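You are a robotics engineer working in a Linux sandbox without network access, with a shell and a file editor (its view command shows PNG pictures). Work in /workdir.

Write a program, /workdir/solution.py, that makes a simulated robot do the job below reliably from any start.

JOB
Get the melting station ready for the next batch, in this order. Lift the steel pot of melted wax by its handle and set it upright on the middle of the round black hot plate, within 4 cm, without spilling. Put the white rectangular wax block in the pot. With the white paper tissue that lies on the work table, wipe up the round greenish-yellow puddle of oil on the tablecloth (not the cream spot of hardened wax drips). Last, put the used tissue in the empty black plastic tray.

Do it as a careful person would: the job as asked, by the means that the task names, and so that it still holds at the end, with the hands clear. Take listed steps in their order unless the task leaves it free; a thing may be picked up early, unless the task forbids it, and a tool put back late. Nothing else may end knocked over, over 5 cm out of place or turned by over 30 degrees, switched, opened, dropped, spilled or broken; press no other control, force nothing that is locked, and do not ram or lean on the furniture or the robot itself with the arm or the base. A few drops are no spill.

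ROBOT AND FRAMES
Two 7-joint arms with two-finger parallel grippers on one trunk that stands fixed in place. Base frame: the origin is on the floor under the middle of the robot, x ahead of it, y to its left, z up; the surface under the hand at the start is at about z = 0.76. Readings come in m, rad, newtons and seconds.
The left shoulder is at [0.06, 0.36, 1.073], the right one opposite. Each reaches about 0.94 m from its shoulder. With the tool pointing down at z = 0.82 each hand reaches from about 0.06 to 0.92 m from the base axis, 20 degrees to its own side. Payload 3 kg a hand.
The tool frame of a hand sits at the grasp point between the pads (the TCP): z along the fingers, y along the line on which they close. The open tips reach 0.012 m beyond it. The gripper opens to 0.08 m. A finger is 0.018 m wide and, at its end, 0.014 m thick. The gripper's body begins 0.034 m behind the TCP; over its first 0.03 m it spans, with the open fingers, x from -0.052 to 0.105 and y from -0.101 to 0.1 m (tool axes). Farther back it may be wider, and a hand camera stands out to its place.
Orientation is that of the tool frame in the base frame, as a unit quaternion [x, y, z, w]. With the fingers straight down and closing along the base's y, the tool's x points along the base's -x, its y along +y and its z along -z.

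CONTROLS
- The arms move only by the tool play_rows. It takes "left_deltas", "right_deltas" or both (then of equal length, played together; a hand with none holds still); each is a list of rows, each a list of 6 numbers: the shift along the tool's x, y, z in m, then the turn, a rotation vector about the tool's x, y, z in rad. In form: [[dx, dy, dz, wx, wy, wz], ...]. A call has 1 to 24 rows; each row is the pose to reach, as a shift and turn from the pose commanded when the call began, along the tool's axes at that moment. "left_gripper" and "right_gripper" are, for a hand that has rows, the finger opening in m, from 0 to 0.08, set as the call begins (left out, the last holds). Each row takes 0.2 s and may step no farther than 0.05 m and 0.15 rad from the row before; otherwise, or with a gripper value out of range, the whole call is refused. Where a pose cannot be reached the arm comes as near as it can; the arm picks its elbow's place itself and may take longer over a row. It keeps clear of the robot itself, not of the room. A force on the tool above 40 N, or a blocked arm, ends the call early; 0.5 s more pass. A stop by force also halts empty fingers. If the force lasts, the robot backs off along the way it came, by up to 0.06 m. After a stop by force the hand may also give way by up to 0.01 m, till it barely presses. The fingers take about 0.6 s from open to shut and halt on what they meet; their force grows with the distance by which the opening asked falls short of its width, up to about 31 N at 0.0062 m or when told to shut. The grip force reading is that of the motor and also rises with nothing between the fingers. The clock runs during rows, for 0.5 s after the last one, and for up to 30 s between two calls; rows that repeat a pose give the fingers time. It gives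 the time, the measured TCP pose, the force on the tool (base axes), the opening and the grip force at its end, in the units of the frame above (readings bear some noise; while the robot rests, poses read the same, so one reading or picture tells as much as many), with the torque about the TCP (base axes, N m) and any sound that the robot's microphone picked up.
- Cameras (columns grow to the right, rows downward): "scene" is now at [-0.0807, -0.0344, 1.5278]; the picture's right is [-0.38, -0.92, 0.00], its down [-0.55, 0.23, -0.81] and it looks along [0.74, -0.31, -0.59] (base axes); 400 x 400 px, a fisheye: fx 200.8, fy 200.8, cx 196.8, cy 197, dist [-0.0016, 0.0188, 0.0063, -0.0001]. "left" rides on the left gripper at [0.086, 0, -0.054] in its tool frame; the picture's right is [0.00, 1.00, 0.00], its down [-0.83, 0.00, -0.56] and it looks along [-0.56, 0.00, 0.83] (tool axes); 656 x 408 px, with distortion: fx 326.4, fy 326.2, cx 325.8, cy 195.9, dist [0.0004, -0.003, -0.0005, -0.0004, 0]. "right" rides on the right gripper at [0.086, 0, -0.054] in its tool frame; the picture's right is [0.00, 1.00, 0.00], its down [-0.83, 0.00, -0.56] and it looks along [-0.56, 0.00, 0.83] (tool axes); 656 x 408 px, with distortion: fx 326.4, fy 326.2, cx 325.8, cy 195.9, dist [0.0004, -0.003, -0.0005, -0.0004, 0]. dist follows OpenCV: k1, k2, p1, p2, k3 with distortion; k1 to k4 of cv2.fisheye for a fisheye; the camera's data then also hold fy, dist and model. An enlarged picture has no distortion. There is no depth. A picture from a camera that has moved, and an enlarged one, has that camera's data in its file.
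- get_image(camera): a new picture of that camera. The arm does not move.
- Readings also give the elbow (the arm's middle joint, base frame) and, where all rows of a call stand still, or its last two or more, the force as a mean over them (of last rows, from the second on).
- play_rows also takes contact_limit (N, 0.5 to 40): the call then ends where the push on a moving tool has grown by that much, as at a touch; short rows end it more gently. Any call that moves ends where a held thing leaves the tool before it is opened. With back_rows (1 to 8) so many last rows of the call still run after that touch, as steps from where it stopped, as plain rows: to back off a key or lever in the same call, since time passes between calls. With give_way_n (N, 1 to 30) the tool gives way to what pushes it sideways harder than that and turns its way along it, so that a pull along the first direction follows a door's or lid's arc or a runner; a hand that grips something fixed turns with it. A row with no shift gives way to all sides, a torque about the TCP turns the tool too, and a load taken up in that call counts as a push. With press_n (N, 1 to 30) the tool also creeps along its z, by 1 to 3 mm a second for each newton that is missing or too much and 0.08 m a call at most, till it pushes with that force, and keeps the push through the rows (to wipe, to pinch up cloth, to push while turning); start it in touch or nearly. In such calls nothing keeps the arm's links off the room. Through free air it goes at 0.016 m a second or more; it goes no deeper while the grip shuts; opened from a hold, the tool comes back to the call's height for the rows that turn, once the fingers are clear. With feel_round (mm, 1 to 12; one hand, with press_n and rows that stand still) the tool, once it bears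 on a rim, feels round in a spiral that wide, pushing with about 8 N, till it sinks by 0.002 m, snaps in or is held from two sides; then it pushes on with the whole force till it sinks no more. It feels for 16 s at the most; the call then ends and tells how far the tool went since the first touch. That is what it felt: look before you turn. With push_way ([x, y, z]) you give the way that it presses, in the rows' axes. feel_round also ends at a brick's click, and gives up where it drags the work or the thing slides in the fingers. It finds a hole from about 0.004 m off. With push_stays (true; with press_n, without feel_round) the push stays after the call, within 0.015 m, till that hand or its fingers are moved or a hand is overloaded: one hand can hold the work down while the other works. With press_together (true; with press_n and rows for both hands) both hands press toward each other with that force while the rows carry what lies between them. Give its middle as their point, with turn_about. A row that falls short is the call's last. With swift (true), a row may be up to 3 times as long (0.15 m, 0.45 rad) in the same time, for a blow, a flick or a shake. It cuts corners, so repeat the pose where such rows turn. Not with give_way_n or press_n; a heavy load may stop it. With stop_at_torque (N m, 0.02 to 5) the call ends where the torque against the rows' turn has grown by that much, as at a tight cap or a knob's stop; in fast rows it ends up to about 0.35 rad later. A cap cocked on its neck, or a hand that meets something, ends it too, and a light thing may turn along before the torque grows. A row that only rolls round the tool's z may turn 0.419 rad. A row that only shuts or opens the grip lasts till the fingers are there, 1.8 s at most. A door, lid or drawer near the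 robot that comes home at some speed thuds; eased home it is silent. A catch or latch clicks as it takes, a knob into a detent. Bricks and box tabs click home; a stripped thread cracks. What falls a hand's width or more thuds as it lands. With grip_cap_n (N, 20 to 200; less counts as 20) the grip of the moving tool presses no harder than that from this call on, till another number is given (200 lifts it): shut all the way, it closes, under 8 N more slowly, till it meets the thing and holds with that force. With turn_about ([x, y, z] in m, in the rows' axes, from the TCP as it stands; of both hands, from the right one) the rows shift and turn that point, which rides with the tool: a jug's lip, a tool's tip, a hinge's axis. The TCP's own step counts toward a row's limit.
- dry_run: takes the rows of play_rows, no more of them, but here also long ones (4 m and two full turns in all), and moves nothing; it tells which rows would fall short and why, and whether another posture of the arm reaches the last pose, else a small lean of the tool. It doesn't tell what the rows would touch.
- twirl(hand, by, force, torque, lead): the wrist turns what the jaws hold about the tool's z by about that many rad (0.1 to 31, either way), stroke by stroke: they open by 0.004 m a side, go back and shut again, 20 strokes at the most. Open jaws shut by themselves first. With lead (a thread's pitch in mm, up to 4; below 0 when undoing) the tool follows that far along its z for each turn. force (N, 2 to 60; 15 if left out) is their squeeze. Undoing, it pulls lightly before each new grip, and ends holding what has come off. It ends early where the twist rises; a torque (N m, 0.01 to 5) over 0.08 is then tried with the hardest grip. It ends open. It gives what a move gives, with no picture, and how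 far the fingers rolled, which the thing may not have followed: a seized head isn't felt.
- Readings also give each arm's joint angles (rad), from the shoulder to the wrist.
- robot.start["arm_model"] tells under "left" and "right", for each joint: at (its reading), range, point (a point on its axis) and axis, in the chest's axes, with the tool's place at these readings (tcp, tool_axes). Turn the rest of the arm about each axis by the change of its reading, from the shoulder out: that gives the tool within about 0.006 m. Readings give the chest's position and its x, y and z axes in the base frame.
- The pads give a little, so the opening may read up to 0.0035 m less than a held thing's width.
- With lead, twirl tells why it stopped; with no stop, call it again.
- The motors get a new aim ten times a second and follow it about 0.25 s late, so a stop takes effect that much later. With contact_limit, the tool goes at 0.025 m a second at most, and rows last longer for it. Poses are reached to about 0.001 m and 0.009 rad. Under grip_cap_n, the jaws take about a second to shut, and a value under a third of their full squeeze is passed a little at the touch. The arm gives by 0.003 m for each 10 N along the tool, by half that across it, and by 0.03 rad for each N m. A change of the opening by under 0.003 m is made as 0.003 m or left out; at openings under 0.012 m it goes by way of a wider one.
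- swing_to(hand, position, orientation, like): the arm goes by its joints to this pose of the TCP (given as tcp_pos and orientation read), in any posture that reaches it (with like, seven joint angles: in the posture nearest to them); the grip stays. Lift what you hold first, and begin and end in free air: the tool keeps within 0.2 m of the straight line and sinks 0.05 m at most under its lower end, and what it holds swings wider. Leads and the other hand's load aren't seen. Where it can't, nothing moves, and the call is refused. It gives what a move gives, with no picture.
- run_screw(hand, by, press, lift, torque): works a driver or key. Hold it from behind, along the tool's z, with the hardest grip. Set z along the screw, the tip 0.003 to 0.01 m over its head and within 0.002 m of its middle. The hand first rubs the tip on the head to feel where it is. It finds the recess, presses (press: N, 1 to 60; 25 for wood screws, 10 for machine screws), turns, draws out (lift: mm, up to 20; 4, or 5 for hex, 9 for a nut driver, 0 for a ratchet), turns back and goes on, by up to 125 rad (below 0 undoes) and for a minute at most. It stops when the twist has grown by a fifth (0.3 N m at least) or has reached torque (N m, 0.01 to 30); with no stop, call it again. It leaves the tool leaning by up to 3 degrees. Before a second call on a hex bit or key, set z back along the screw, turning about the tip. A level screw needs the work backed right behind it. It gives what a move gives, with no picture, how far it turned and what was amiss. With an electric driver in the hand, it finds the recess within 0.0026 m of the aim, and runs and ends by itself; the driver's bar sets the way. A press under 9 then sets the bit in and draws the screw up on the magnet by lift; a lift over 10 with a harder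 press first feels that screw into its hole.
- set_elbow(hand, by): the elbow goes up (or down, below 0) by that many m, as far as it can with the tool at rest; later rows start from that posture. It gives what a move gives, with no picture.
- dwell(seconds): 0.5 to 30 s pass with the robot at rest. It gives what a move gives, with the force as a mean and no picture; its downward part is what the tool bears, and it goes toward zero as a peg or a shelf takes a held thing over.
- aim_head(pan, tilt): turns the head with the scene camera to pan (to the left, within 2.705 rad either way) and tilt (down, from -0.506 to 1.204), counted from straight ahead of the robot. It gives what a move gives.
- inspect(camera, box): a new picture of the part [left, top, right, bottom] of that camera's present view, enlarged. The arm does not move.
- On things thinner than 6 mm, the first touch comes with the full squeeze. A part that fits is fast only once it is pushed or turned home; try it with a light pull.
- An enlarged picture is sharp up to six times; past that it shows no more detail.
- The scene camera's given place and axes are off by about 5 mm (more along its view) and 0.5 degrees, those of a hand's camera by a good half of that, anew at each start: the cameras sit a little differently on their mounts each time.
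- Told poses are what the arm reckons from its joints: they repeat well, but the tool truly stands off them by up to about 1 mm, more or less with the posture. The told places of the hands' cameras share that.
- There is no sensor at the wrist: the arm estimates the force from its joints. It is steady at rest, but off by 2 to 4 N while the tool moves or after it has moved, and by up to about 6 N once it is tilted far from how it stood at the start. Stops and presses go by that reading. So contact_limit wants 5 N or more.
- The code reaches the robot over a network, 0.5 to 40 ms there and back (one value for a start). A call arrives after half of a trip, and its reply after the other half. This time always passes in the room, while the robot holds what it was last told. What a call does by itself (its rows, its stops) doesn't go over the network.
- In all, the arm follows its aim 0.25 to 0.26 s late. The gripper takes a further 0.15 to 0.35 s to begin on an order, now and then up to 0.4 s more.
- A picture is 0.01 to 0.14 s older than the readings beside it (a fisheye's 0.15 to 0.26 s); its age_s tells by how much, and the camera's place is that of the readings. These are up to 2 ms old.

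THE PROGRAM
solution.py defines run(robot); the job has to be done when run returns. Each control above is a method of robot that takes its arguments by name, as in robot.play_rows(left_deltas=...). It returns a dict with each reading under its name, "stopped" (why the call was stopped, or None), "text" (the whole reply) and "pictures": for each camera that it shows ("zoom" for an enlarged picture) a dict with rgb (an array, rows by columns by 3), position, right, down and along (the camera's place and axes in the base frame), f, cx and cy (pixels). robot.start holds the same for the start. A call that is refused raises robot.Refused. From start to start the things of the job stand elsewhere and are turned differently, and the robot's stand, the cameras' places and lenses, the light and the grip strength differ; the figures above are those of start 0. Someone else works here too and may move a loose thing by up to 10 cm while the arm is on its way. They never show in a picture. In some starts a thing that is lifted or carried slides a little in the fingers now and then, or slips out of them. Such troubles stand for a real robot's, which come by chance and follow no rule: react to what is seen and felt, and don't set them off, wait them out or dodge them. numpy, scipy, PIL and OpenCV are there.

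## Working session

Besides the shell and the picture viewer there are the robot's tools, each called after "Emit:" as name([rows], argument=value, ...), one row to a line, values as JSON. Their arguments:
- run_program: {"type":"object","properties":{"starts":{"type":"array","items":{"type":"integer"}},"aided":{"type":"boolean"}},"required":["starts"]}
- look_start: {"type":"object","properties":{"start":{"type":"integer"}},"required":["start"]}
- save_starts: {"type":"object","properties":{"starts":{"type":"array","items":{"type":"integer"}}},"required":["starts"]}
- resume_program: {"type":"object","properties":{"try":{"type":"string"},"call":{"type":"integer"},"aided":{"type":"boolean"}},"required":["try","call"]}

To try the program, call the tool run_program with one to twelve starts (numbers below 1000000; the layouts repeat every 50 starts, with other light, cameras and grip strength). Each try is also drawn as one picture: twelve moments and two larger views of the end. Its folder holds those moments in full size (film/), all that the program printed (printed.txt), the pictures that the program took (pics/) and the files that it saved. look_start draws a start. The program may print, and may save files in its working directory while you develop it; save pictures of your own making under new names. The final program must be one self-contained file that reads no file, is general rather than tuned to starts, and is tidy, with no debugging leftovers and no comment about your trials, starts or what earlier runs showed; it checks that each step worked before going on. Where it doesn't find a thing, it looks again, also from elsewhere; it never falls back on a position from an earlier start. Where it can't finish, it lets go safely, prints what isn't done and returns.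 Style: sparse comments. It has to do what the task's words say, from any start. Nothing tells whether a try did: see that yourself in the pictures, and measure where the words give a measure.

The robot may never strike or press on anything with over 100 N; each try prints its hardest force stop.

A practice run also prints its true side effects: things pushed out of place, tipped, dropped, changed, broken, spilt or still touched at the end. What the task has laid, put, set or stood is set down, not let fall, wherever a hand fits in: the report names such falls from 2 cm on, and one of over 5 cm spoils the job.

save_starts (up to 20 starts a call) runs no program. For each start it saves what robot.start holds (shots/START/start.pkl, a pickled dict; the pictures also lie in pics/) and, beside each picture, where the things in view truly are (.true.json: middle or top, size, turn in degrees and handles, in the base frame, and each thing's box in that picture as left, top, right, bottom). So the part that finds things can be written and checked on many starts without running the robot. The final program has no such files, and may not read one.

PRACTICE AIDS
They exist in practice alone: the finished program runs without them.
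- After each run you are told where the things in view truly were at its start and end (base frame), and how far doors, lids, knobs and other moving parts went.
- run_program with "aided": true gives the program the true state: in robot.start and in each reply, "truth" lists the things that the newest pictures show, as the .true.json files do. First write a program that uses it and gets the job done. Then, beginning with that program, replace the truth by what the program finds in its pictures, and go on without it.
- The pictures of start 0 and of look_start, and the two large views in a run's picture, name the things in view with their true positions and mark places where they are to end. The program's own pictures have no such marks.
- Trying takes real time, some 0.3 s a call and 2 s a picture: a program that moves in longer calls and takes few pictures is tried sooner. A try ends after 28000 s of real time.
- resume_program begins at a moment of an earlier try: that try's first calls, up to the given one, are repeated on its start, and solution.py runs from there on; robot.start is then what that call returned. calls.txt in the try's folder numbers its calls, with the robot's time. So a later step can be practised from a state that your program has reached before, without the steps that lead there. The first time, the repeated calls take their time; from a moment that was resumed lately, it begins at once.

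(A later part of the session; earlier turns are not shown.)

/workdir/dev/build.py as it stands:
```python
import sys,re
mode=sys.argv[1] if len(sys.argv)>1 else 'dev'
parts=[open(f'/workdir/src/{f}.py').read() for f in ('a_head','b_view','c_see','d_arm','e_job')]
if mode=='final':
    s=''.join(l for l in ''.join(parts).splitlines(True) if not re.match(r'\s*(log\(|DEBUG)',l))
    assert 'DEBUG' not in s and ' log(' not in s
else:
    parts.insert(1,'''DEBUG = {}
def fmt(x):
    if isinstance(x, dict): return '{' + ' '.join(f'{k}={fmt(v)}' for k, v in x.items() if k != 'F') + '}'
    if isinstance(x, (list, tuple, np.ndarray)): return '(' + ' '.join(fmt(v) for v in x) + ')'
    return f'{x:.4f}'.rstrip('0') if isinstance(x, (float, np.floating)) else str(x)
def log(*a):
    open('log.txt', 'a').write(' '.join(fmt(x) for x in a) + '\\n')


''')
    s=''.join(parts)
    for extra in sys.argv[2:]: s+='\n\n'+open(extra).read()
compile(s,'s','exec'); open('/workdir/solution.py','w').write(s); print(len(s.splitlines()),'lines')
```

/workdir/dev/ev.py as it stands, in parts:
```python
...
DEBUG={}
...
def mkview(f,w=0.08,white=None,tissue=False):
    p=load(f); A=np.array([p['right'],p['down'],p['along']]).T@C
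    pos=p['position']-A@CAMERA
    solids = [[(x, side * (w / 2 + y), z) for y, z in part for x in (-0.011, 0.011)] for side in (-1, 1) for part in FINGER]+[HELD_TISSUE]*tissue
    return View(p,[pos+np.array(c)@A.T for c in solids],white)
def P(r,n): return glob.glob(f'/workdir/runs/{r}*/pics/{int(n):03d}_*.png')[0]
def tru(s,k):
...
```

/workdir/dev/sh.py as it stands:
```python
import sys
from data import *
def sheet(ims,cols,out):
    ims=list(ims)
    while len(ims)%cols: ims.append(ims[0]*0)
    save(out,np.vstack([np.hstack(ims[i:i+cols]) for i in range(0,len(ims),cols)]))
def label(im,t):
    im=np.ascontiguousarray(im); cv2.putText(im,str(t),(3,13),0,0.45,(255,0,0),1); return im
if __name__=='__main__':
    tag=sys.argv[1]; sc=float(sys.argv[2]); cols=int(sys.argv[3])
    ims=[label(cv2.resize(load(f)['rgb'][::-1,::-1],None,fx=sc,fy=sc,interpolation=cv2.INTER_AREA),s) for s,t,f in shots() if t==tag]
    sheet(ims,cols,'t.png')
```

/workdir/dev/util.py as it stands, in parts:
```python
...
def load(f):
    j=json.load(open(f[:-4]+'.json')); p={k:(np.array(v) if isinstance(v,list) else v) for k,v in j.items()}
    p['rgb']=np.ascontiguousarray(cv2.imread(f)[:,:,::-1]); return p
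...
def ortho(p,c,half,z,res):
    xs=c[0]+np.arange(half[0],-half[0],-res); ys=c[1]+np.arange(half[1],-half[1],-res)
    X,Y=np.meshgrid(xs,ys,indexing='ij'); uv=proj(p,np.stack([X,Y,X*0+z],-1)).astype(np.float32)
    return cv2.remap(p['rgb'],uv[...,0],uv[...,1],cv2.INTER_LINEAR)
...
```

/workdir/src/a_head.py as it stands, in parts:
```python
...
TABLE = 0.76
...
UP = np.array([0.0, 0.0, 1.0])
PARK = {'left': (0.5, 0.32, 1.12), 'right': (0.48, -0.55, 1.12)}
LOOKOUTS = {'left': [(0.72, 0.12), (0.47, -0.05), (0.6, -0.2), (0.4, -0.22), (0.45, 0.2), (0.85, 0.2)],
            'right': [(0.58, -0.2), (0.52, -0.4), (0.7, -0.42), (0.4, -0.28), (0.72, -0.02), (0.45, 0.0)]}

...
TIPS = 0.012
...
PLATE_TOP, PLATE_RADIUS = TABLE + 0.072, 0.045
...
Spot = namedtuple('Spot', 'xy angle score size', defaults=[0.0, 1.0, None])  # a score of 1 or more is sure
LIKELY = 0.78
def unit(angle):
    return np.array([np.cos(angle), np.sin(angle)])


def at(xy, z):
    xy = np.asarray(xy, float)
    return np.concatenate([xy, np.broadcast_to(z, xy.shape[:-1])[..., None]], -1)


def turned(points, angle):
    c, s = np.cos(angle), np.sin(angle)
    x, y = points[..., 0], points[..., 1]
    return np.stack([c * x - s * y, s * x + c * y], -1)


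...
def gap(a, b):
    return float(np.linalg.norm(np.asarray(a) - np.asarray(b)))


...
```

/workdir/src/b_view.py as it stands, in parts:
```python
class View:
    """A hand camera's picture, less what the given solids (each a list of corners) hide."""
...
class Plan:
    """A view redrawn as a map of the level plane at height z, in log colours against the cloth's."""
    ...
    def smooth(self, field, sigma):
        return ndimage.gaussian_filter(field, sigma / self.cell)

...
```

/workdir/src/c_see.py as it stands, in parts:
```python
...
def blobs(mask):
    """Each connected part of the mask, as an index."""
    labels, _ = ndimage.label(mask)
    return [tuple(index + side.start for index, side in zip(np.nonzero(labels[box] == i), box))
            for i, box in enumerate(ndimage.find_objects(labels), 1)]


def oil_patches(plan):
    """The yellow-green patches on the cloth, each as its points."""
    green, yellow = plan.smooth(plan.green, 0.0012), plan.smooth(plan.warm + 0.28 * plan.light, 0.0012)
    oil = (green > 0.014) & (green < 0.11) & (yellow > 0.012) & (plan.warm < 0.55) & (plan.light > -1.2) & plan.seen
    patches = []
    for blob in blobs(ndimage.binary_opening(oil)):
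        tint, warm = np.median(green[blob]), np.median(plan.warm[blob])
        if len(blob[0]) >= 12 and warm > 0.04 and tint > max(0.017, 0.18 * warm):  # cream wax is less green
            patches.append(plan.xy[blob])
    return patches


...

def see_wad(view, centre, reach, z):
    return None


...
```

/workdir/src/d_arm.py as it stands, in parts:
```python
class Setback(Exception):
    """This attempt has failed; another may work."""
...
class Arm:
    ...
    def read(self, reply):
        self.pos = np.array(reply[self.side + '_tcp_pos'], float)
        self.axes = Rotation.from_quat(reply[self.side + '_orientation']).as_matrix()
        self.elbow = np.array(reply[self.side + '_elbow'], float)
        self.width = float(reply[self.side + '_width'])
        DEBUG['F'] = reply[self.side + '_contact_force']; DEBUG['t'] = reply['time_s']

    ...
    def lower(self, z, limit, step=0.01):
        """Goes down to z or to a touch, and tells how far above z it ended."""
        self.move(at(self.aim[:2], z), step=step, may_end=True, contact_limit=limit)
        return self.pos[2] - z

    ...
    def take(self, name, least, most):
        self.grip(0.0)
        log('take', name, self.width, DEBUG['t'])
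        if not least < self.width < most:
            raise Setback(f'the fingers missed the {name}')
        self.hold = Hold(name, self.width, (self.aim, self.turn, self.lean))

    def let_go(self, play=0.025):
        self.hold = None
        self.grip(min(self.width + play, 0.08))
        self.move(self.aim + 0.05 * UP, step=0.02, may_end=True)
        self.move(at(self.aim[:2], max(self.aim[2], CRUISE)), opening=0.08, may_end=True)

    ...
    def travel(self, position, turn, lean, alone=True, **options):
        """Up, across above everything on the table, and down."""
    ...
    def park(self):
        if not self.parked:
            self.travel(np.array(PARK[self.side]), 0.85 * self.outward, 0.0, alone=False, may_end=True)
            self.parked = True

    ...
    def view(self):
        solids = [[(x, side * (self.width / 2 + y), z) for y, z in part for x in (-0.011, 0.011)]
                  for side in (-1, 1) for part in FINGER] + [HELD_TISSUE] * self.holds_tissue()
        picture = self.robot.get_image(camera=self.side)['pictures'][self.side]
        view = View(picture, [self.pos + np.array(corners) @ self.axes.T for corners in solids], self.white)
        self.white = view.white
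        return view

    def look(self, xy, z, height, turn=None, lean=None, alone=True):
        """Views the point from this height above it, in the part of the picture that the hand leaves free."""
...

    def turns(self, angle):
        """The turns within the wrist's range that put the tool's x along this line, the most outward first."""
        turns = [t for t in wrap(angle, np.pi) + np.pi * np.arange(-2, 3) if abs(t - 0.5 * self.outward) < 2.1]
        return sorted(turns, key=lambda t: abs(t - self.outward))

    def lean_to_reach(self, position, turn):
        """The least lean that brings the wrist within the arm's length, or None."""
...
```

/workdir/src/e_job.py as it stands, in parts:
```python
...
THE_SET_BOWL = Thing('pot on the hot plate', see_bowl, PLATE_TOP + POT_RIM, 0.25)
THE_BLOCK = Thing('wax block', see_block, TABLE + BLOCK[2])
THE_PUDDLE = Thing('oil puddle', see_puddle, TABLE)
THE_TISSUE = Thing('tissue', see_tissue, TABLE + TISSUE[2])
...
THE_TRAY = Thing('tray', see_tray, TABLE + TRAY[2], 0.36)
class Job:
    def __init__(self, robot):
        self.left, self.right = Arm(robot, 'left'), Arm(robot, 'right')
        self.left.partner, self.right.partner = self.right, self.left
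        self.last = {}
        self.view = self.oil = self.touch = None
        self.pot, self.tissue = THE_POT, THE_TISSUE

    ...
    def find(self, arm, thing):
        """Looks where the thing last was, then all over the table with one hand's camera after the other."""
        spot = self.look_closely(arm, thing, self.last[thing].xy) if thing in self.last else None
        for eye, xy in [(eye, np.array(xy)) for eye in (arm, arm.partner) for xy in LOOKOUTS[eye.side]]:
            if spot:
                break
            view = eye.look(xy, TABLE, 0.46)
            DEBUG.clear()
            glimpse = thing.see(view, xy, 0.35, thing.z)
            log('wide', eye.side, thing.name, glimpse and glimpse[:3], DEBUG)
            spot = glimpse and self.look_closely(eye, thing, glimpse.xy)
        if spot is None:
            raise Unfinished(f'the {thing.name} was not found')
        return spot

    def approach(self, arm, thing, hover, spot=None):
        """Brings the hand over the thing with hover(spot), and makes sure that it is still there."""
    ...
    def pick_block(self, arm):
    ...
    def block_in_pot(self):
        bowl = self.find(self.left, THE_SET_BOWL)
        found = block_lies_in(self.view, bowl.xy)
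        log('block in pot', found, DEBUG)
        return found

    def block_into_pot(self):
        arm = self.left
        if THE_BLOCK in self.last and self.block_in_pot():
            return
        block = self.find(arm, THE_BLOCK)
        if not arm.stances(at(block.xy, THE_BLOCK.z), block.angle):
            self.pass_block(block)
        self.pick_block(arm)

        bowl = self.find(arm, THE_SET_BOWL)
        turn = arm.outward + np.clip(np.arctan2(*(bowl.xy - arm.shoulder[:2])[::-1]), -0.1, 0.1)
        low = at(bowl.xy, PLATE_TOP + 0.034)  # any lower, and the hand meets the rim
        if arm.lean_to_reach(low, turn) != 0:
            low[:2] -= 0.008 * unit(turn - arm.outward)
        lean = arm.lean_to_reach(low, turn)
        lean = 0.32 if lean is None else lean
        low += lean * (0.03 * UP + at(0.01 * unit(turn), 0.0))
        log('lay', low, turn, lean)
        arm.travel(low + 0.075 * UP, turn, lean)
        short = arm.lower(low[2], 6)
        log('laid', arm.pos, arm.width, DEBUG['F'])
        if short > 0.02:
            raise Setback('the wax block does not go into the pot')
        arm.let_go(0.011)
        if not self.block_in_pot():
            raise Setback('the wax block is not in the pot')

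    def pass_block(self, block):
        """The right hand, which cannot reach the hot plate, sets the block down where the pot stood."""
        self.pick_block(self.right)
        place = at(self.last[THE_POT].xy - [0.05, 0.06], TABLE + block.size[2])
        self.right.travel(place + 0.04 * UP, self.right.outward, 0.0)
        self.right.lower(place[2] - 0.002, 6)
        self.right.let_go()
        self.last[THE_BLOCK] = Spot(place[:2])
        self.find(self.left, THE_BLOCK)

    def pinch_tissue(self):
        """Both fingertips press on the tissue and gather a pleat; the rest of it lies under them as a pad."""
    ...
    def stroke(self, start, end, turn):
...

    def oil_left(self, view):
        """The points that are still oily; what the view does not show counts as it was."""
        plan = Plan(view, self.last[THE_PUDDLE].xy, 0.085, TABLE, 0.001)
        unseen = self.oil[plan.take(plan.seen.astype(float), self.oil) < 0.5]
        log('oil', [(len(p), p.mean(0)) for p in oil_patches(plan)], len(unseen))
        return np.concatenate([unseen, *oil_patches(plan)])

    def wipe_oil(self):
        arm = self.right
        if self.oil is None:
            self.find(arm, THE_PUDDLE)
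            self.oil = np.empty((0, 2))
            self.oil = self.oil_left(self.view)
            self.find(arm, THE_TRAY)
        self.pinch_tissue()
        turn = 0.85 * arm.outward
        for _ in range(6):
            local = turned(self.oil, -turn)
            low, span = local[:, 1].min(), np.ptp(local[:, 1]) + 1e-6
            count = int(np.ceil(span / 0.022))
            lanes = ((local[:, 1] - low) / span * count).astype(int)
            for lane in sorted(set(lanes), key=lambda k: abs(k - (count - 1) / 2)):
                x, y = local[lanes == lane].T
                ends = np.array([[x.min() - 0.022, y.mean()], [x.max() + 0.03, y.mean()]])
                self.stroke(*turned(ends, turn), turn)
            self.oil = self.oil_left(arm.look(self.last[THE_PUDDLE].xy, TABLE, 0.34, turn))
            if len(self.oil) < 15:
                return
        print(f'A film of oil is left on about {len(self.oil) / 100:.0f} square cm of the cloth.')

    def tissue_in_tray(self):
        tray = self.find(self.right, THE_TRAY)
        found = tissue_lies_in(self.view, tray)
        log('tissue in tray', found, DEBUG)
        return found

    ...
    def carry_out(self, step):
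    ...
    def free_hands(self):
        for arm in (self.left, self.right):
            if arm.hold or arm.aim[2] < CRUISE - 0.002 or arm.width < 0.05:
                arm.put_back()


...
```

```bash
cd /workdir/dev; ls ../runs/017_start50/pics | grep png | tr '\n' ' '; grep -v '^wide\|^close' ../runs/017_start50/log.txt | tail -22; python - <<'E'
from ev import *
ims=[]
for r,a,b in (('018_start71',112,190),('018_start62',75,171)):
    s=int(r[-2:]); c=tru(s,'puddle')[0]
    for n in (a,b):
        ims.append(label(ortho(load(P(r,n)),c,(0.09,0.09),0.76,0.0005),f'{r} {n}'))
sheet(ims,4,'t.png')
E
```

```text
000_left.png 000_right.png 000_scene.png left_moment: [0.04, -0.14, -0.06]
left_width: 0.0802
left_grasp_force: 0.1
left_joint angles: [0.333, -0.532, -0.222, 2.456, -0.122, 1.21, -2.962]
left_elbow: [-0.019
]
right_orientation: [1.0, -0.001, 0.0, -0.001]
right_contact_force: [-0.1, 0.6, 0.0]
right_moment: [-0.14, -0.01, -0.25]
right_width: 0.0802
right_grasp_force: 0.1
right_joint angles: [-0.038, 0.998, -0.312, 0.405, 0.267, 1.756, -3.302]
right_elbow: [0.3669, -0.3971, 1.1781]
right hand out of reach, approached as far as the arm can: row 10 (row 10: the arm is stretched; short by 0.02 m and 0.0 rad)
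right joints allow a turn about the tool's z of: [5.411, -0.349]
chest position: [0.0, 0.0001, 1.0729]
chest axes: [[1.0, 0.0, 0.0], [0.0, 1.0, 0.0], [0.0, 0.0, 1.0]]
head pan, tilt: [0.038, 0.623]
(0.8153 -0.4479 1.1199)
(0.7852 -0.4471 1.1197)
{stopped=None text=right hand would fall short: row 1 (row 1: the arm is stretched; short by 0.269 m and 0.0 rad; no clear posture reaches the last pose from here) right hand would fall short=row 1 (row 1: the arm is stretched; short by 0.269 m and 0.0 rad; no clear posture reaches the last pose from here) truth=({name=melting pot centre=(0.53 0.09 0.792) size=(0.124 0.289 0.065) yaw=-90. tilt=0 foot_top_z=(0.76 0.825) handles=((0.445 0.09 0.819))} {name=hot plate top=(0.83 0.21 0.832) size=(0.08 0.08) yaw=-90.} {name=wax block centre=(0.399 -0.159 0.769) size=(0.05 0.036 0.018) yaw=-121. tilt=0 foot_top_z=(0.76 0.778)} {name=paper tissue centre=(0.681 -0.114 0.767) corners=((0.723 -0.083 0.763) (0.681 -0.064 0.766) (0.642 -0.148 0.769) (0.678 -0.167 0.76)) top_z=0.781 own_corners=((0.685 -0.064 0.766) (0.681 -0.064 0.766) (0.681 -0.064 0.767) (0.685 -0.065 0.767)) lies_open=0.29} {name=black plastic tray centre=(0.458 -0.322 0.772) size=(0.2 0.085 0.024) yaw=-11. tilt=0 foot_top_z=(0.76 0.784)} {name=glass votive candle centre=(0.824 -0.435 0.786) size=(0.046 0.047 0.044) yaw=-56. tilt=0 foot_top_z=(0.764 0.808)} {name=glass votive candle centre=(0.816 -0.487 0.786) size=(0.046 0.047 0.044) yaw=-82. tilt=0 foot_top_z=(0.764 0.808)} {name=glass votive candle centre=(0.831 -0.382 0.786) size=(0.046 0.047 0.044) yaw=-48. tilt=0 foot_top_z=(0.764 0.808)} {name=glass votive candle centre=(0.875 -0.442 0.786) size=(0.046 0.047 0.044) yaw=-79. tilt=0 foot_top_z=(0.764 0.808)} {name=glass votive candle centre=(0.868 -0.494 0.786) size=(0.046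 0.047 0.044) yaw=-62. tilt=0 foot_top_z=(0.764 0.808)} {name=glass votive candle centre=(0.883 -0.389 0.786) size=(0.046 0.047 0.044) yaw=-83. tilt=0 foot_top_z=(0.764 0.808)} {name=glass votive candle centre=(0.839 -0.33 0.786) size=(0.046 0.047 0.044) yaw=-84. tilt=0 foot_top_z=(0.764 0.808)} {name=drinking straw centre=(0.95 -0.671 0.897) size=(0.01 0.01 0.25) yaw=-90. tilt=19 foot_top_z=(0.777 1.017)} {name=votive carton centre=(0.879 -0.415 0.783) size=(0.218 0.162 0.046) yaw=-98. tilt=0 foot_top_z=(0.76 0.806)} {name=glass votive candle centre=(0.89 -0.337 0.786) size=(0.046 0.047 0.044) yaw=-73. tilt=0 foot_top_z=(0.764 0.808)} {name=glass votive candle centre=(0.934 -0.397 0.786) size=(0.046 0.047 0.044) yaw=-59. tilt=0 foot_top_z=(0.764 0.808)}) pictures={}}
((-2.8623 2.8623) (-1.7279 1.7279) (-2.8623 2.8623) (0.1047 3.0369) (-2.8623 2.8623) (-0.576 3.1241) (-3.6477 2.0769))
```

View /workdir/dev/t.png

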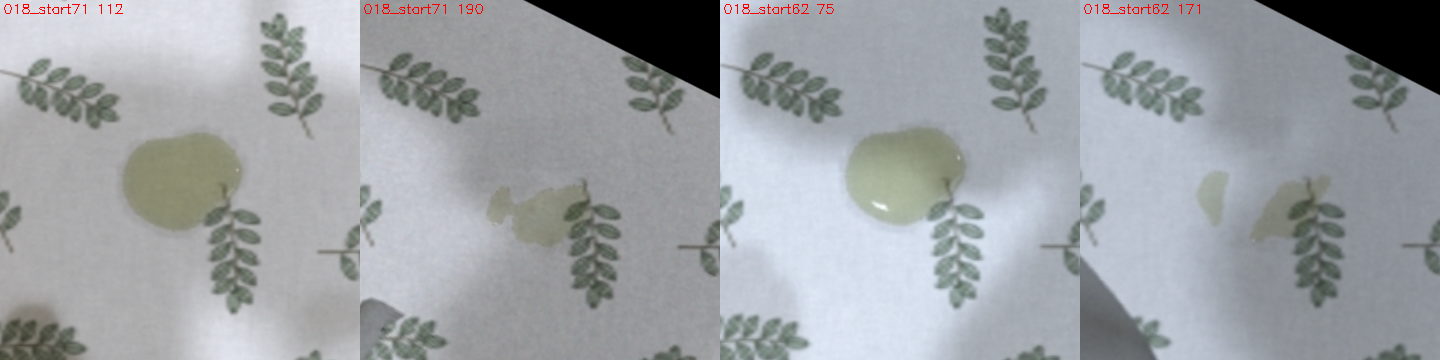

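```bash
cd /workdir/dev; cat > st.py <<'E'
from ev import *
import collections
rows=collections.defaultdict(list)
fs=[(int(r.split('start')[1]),f) for r in sorted(glob.glob('/workdir/runs/01[348]_*')) for f in sorted(glob.glob(r+'/pics/*.png')) if 'scene' not in f]
for s,f in fs:
    if '018' in f and int(f.split('/')[-1][:3])>140: continue
    v=mkview(f)
    if v.eye[2]<0.95: continue
    c=tru(s,'puddle')[0]
    for name,xy,r in (('oil',c+[0.003,0.005],0.014),('wax',c+[0.138,-0.566],0.004)):
        pl=Plan(v,xy,0.07,TABLE,0.001); d=np.linalg.norm(pl.xy-xy,axis=-1)
        if pl.seen[d<0.05].mean()<0.98: continue
        ringm=(d>0.035)&(d<0.05)
        cl=ringm&(pl.light>np.percentile(pl.light[ringm],35))
        if np.median(pl.light[cl])<-0.8: continue
        m=d<r
        if name=='wax':
            w=pl.smooth(pl.warm,0.003); m=(w>np.percentile(w[d<0.04],95))&(d<0.04)
        rows[name].append([np.median(x[m])-np.median(x[cl]) for x in (pl.light,pl.warm,pl.green)])
for k,a in rows.items():
    a=np.array(a); a=a[a[:,1]>0.08]; print(k,len(a),len(rows[k])); print(np.percentile(a,[0,2,10,50,90,98,100],axis=0).T.round(3))
E
python st.py
```

```text
oil 118 119
[[-0.406 -0.395 -0.332 -0.272 -0.242 -0.21  -0.101]
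 [ 0.123  0.128  0.175  0.199  0.218  0.227  0.232]
 [ 0.043  0.045  0.052  0.058  0.062  0.064  0.066]]
wax 27 27
[[-0.038 -0.038 -0.02  -0.005  0.044  0.073  0.075]
 [ 0.189  0.195  0.228  0.261  0.277  0.279  0.279]
 [ 0.027  0.027  0.028  0.034  0.039  0.05   0.057]]
```

```bash
cd /workdir; python - <<'E'
import re
s=open('src/c_see.py').read()
a=s.index('def oil_patches'); b=s.index('def see_wad')
new='''def tints(plan):
    """How much greener and yellower than the cloth around it each point is, in light or shade."""
    fields = plan.green, plan.warm + 0.28 * plan.light
    cloth = plan.seen & (plan.light > -1.0)
    return [plan.smooth(field, 0.0012) - (np.median(field[cloth]) if cloth.any() else 0) for field in fields]


def see_puddle(view, centre, reach, z):
    """A round yellow-green patch that darkens the cloth; wax drips are as light as the cloth and less green."""
    plan = Plan(view, centre, reach + 0.06, z, 0.001)
    green, yellow = tints(plan)
    cloth = plan.seen & (plan.light > -1.0) & (abs(yellow) < 0.05) & (abs(green) < 0.02)
    oil = plan.seen & (plan.light > -1.2) & (yellow > 0.04) & (plan.warm < 0.55) & (green > 0.03) & (green < 0.11)
    for blob in sorted(blobs(ndimage.binary_opening(oil, iterations=4)), key=lambda b: -len(b[0])):
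        xy, area = plan.xy[blob].mean(0), len(blob[0]) * plan.cell ** 2
        distance = np.linalg.norm(plan.xy - xy, axis=-1)
        radius = distance[blob].max()
        if not (0.0007 < area < 0.012 and area > 1.4 * radius ** 2 and gap(xy, centre) < reach):
            continue
        around = (distance > radius + 0.005) & (distance < radius + 0.02)
        score = cloth[around].mean() / 0.45
        DEBUG.setdefault('p', []).append((area * 1e4, area / radius ** 2, score, np.median(plan.light[blob]) - np.median(plan.light[around & cloth]) if score > 0.1 else 0, np.median(green[blob]) / np.median(yellow[blob])))
        if (score > LIKELY and np.median(green[blob]) > 0.25 * np.median(yellow[blob])
                and np.median(plan.light[blob]) < np.median(plan.light[around & cloth]) - 0.06):
            return Spot(xy, 0.0, score)
    return None


def oily_points(plan):
    """Where even a thin film of oil shows."""
    green, yellow = tints(plan)
    oil = plan.seen & (plan.light > -1.2) & (yellow > 0.012) & (plan.warm < 0.55) & (green > 0.012) & (green < 0.11)
    films = [blob for blob in blobs(ndimage.binary_opening(oil))
             if len(blob[0]) >= 12 and np.median(yellow[blob]) > 0.025 and np.median(green[blob]) > 0.015]
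    DEBUG['films'] = [(len(b[0]), *plan.xy[b].mean(0), np.median(yellow[b]), np.median(green[b])) for b in films]
    return np.concatenate([np.empty((0, 2)), *(plan.xy[blob] for blob in films)])


'''
open('src/c_see.py','w').write(s[:a]+new+s[b:])
E
cd dev; cat > st.py <<'E'
from ev import *
from multiprocessing import Pool
fs=[(int(r.split('start')[1]),f) for r in sorted(glob.glob('/workdir/runs/01[348]_*')) for f in sorted(glob.glob(r+'/pics/*.png')) if 'scene' not in f]
def one(a):
    s,f=a
    if '018' in f and int(f.split('/')[-1][:3])>160 and s!=74: return None
    v=mkview(f)
    if v.eye[2]<1.0: return None
    c=tru(s,'puddle')[0]+[0.003,0.003]
    pl=Plan(v,c,0.085,TABLE,0.001); d=np.linalg.norm(pl.xy-c,axis=-1)
    vis=pl.seen[d<0.035].mean()
    DEBUG.clear(); r=see_puddle(v,v.eye[:2],0.4,TABLE); dbg=DEBUG.get('p')
    pts=oily_points(pl); far=(np.linalg.norm(pts-c,axis=1)>0.043).sum()
    return s,f[14:],vis,None if r is None else r.xy-c,dbg,len(pts),far,gap(v.eye[:2],c)
if __name__=='__main__':
    R=[r for r in Pool(os.cpu_count()).map(one,fs) if r]
    ok=[r for r in R if r[3] is not None and np.linalg.norm(r[3])<0.02]
    print(len(R),'found',len(ok)); print(np.percentile([r[4][-1] for r in ok],[0,2,10,50,90,100],axis=0).T.round(2))
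    for r in R:
        if r[3] is not None and np.linalg.norm(r[3])>=0.02: print('FALSE',r[1],r[3].round(3),np.round(r[4],2))
        elif r[3] is None and r[2]>0.98 and r[7]<0.38: print('MISS',r[1],round(r[7],2),r[5],r[4] and np.round(r[4],2).tolist())
    print('far film',[(r[1][4:],r[6]) for r in ok if r[6]>10 and r[7]<0.15])
    print('rejected',np.round([p for r in R if r[4] for p in (r[4][:-1] if r[3] is not None else r[4]) if p[2]>0.5],2).tolist())
E
nproc; time python st.py
```

```text
2
286 found 180
[[10.8  14.48 16.58 19.52 20.34 27.87]
 [ 1.51  1.58  1.84  2.26  2.32  2.41]
 [ 0.95  1.24  1.39  1.96  1.98  2.08]
 [-0.6  -0.32 -0.28 -0.26 -0.23 -0.1 ]
 [ 0.27  0.36  0.41  0.46  0.56  0.79]]
MISS 018_start62/pics/140_right.png 0.3 0 None
far film []
rejected []
real	0m57.267s
user	1m38.432s
sys	0m12.257s
```

```bash
cd /workdir; sed -i 's/area > 1.4 \* radius/area > 1.2 * radius/; s/> 0.25 \* np.median(yellow/> 0.2 * np.median(yellow/' src/c_see.py; cd dev; cat > res.py <<'E'
from ev import *
ims=[]
for a in sys.argv[1:]:
    r,n=a.split(':'); s=int(r.split('start')[1]); c=tru(s,'puddle')[0]
    f=P(r,n); v=mkview(f,0.003,tissue=True); pl=Plan(v,c,0.085,TABLE,0.001); DEBUG.clear(); pts=oily_points(pl)
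    print(a,len(pts),np.round(DEBUG['films'],3).tolist())
    im=ortho(load(f),c,(0.07,0.07),0.76,0.0006); im=np.clip((im.astype(float)-60)*1.5,0,255).astype(np.uint8); m=np.zeros(im.shape[:2],np.uint8)
    for p in pts:
        q=((c+0.07-p)/0.0006).round().astype(int); cv2.circle(m,(int(q[1]),int(q[0])),3,1,-1)
    im[(m>0)&~ndimage.binary_erosion(m)]=(255,0,0)
    ims.append(label(im,a))
sheet(ims,min(6,len(ims)),'t.png')
E
ls ../runs/016_start71/pics ../runs/016_start50/pics | grep right.png | tr '\n' ' '; grep '^oil\|^stroke' ../runs/016_start*/log.txt | cut -c1-150 | head -30
```

```text
000_right.png 027_right.png 079_right.png 081_right.png 083_right.png 085_right.png 088_right.png 090_right.png 117_right.png 120_right.png 122_right.png 124_right.png 126_right.png 129_right.png 154_right.png 156_right.png 158_right.png 161_right.png 163_right.png 165_right.png 168_right.png 172_right.png 173_right.png 176_right.png 178_right.png 180_right.png 183_right.png 186_right.png 193_right.png 209_right.png 218_right.png 221_right.png 224_right.png 226_right.png 228_right.png 230_right.png 232_right.png 235_right.png 237_right.png 239_right.png 000_right.png 039_right.png 099_right.png 101_right.png 103_right.png 105_right.png 108_right.png 110_right.png 137_right.png 140_right.png 142_right.png 144_right.png 146_right.png 148_right.png 174_right.png 177_right.png 179_right.png 181_right.png 183_right.png 185_right.png 189_right.png 192_right.png 193_right.png 196_right.png 198_right.png 201_right.png 203_right.png 205_right.png 208_right.png 215_right.png 229_right.png 242_right.png 245_right.png 247_right.png 250_right.png 252_right.png 254_right.png 256_right.png 258_right.png 260_right.png 263_right.png 279_right.png 282_right.png 284_right.png 288_right.png ../runs/016_start50/log.txt:stroke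 (0.4884 -0.0952) 2.6691 0.0023 None
../runs/016_start50/log.txt:stroke (0.479 -0.1136) 2.6691 0.0023 None
../runs/016_start50/log.txt:stroke (0.4978 -0.0768) 2.6691 0.0023 None
../runs/016_start50/log.txt:stroke (0.4696 -0.132) 2.6691 0.0023 None
../runs/016_start50/log.txt:oil ((356 (0.483 -0.106)))
../runs/016_start50/log.txt:stroke (0.4837 -0.1073) 2.6691 0.0023 None
../runs/016_start50/log.txt:oil ()
../runs/016_start71/log.txt:stroke (0.5533 -0.1475) 2.6609 0.0021 None
../runs/016_start71/log.txt:stroke (0.5614 -0.132) 2.6609 0.0021 None
../runs/016_start71/log.txt:stroke (0.5452 -0.163) 2.6609 0.0021 None
../runs/016_start71/log.txt:oil ((229 (0.547 -0.161)) (64 (0.551 -0.118)))
../runs/016_start71/log.txt:stroke (0.5487 -0.1434) 2.6609 0.0021 None
../runs/016_start71/log.txt:stroke (0.5578 -0.126) 2.6609 0.0021 None
../runs/016_start71/log.txt:stroke (0.5397 -0.1607) 2.6609 0.0021 None
../runs/016_start71/log.txt:oil ()
```

```bash
cd /workdir/dev; python res.py 018_start71:190 018_start62:171 016_start50:117 016_start50:154 016_start71:137 016_start71:174
```

```text
018_start71:190 861 [[861.0, 0.533, -0.148, 0.063, 0.028]]
018_start62:171 849 [[561.0, 0.436, -0.163, 0.059, 0.028], [288.0, 0.443, -0.125, 0.08, 0.026]]
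016_start50:117 0 []
016_start50:154 0 []
016_start71:137 0 []
016_start71:174 52 [[52.0, 0.575, -0.157, 0.046, 0.028]]
```

View /workdir/dev/t.png

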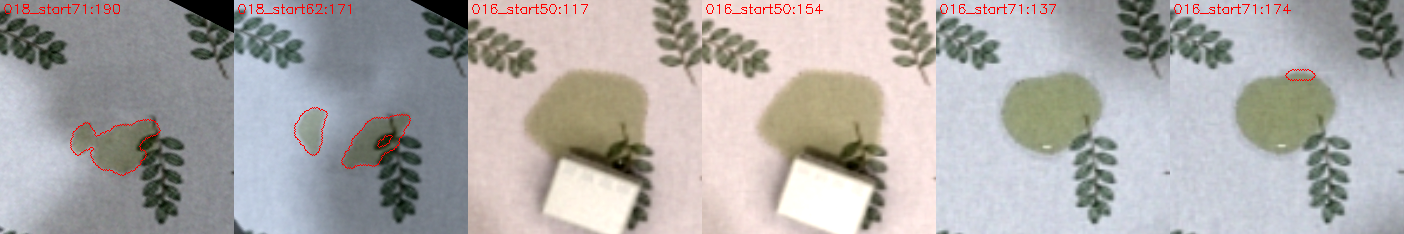

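```bash
cd /workdir; python - <<'E'
def sub(f,a,b):
    s=open(f).read(); assert s.count(a)==1,(f,a); open(f,'w').write(s.replace(a,b))
sub('src/d_arm.py','''        view = View(picture, [self.pos + np.array(corners) @ self.axes.T for corners in solids], self.white)
        self.white = view.white
        return view
''','''        return View(picture, [self.pos + np.array(corners) @ self.axes.T for corners in solids], self.white)
''')
sub('src/d_arm.py','''    def turns(self, angle):''','''    def survey(self, xy):
        """A wide view of the table, which also tells how this camera renders the cloth."""
        self.white = None
        view = self.look(xy, TABLE, 0.46)
        self.white = view.white
        return view

    def turns(self, angle):''')
sub('src/e_job.py','view = eye.look(xy, TABLE, 0.46)','view = eye.survey(xy)')
sub('src/a_head.py',"[(0.72, 0.12), (0.47, -0.05), (0.6, -0.2), (0.4, -0.22), (0.45, 0.2), (0.85, 0.2)]","[(0.78, 0.12), (0.47, -0.05), (0.62, -0.2), (0.4, -0.22), (0.5, 0.2), (0.88, 0.2)]")
sub('src/a_head.py',"[(0.58, -0.2), (0.52, -0.4), (0.7, -0.42), (0.4, -0.28), (0.72, -0.02), (0.45, 0.0)]","[(0.6, -0.2), (0.5, -0.4), (0.72, -0.05), (0.4, -0.28), (0.7, -0.42), (0.45, 0.0)]")
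s=open('src/e_job.py').read()
a=s.index('    def block_into_pot'); b=s.index('    def pass_block')
s=s[:a]+'''    def block_into_pot(self):
        arm = self.left
        if THE_BLOCK in self.last and self.block_in_pot():
            return
        block = self.find(arm, THE_BLOCK)
        if not arm.stances(at(block.xy, THE_BLOCK.z), block.angle):
            self.pass_block(block)
        self.pick_block(arm)

        def hover(bowl):
            turn = arm.outward + np.clip(np.arctan2(*(bowl.xy - arm.shoulder[:2])[::-1]), -0.1, 0.1)
            low = at(bowl.xy, PLATE_TOP + 0.034)  # any lower, and the hand meets the rim
            if arm.lean_to_reach(low, turn) != 0:
                low[:2] += 0.012 * unit(turn)
            lean = arm.lean_to_reach(low, turn)
            lean = 0.32 if lean is None else lean
            log('lay', low, turn, lean)
            arm.travel(low + lean * at(0.01 * unit(turn), 0.025) + 0.09 * UP, turn, lean)

        self.approach(arm, THE_SET_BOWL, hover, self.last[THE_SET_BOWL])
        short = arm.lower(arm.aim[2] - 0.09, 6)
        log('laid', arm.pos, arm.width, DEBUG['F'])
        if short > 0.02:
            raise Setback('the wax block does not go into the pot')
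        arm.let_go(0.011)
        if not self.block_in_pot():
            raise Setback('the wax block is not in the pot')

'''+s[b:]
a=s.index('    def oil_left'); b=s.index('    def tissue_in_tray')
s=s[:a]+'''    def oil_left(self, view):
        """The points that are still oily; what the view does not show counts as it was."""
        plan = Plan(view, self.last[THE_PUDDLE].xy, 0.085, TABLE, 0.001)
        unseen = self.oil[plan.take(plan.seen.astype(float), self.oil) < 0.5]
        log('oil', len(oily_points(plan)), DEBUG['films'], len(unseen))
        return np.concatenate([unseen, oily_points(plan)])

    def wipe_over(self, points, turn):
        """Side by side strokes that cover the points, the middle one first."""
        local = turned(points, -turn)
        low, span = local[:, 1].min(), np.ptp(local[:, 1]) + 1e-6
        count = int(np.ceil(span / 0.02))
        lanes = ((local[:, 1] - low) / span * count).astype(int)
        for lane in sorted(set(lanes), key=lambda k: abs(k - (count - 1) / 2)):
            x, y = local[lanes == lane].T
            self.stroke(*turned(np.array([[x.min() - 0.022, y.mean()], [x.max() + 0.03, y.mean()]]), turn), turn)

    def wipe_oil(self):
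        arm, turn = self.right, 0.85 * self.right.outward
        if not len(self.oil):
            self.find(arm, THE_PUDDLE)
            self.oil = self.oil_left(self.view)
        self.find(arm, THE_TRAY)
        self.pinch_tissue()
        for _ in range(8):
            self.wipe_over(self.oil, turn)
            self.oil = self.oil_left(arm.look(self.last[THE_PUDDLE].xy, TABLE, 0.34, turn))
            if len(self.oil) < 15:
                return
        print(f'Not done: a film of oil is left on about {len(self.oil) / 100:.0f} square cm of the cloth.')

'''+s[b:]
s=s.replace("self.view = self.oil = self.touch = None","self.view = self.touch = None\n        self.oil = np.empty((0, 2))")
open('src/e_job.py','w').write(s)
E
cat > dev/x2.py <<'E'
def run(robot):
    job = Job(robot)
    arm = job.right
    def rest():
        job.find(arm, THE_PUDDLE); job.oil_left(job.view)
        tray = job.find(arm, THE_TRAY)
        def hover(tissue):
            touch = at(tissue.xy, TABLE + TIPS)
            stances = arm.stances(touch, tissue.angle + np.pi / 2) or arm.stances(touch, tissue.angle)
            arm.travel(touch + 0.07 * UP, *stances[0], opening=0.036)
        t = job.approach(arm, THE_TISSUE, hover)
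        arm.lower(TABLE + TIPS + 0.025, 8)
        arm.view()
        job.find(arm, THE_TISSUE)
        def hover(tray):
            low = at(tray.xy, 0.783)
            stances = arm.stances(low, tray.angle + np.pi / 2) or [(arm.outward, 0.3)]
            arm.travel(low + 0.14 * UP, *stances[0])
        job.approach(arm, THE_TRAY, hover, tray)
        arm.lower(0.81, 8)
        job.find(arm, THE_TRAY)
    try:
        for s in (job.pot_onto_plate, job.block_into_pot, rest):
            job.carry_out(s)
    except (Unfinished, robot.Refused) as trouble:
        print('Stopped', trouble); job.free_hands()
    job.left.park(); job.right.park()
    log('END', DEBUG['t'])
E
python dev/build.py dev dev/x2.py
```

```text
892 lines
```

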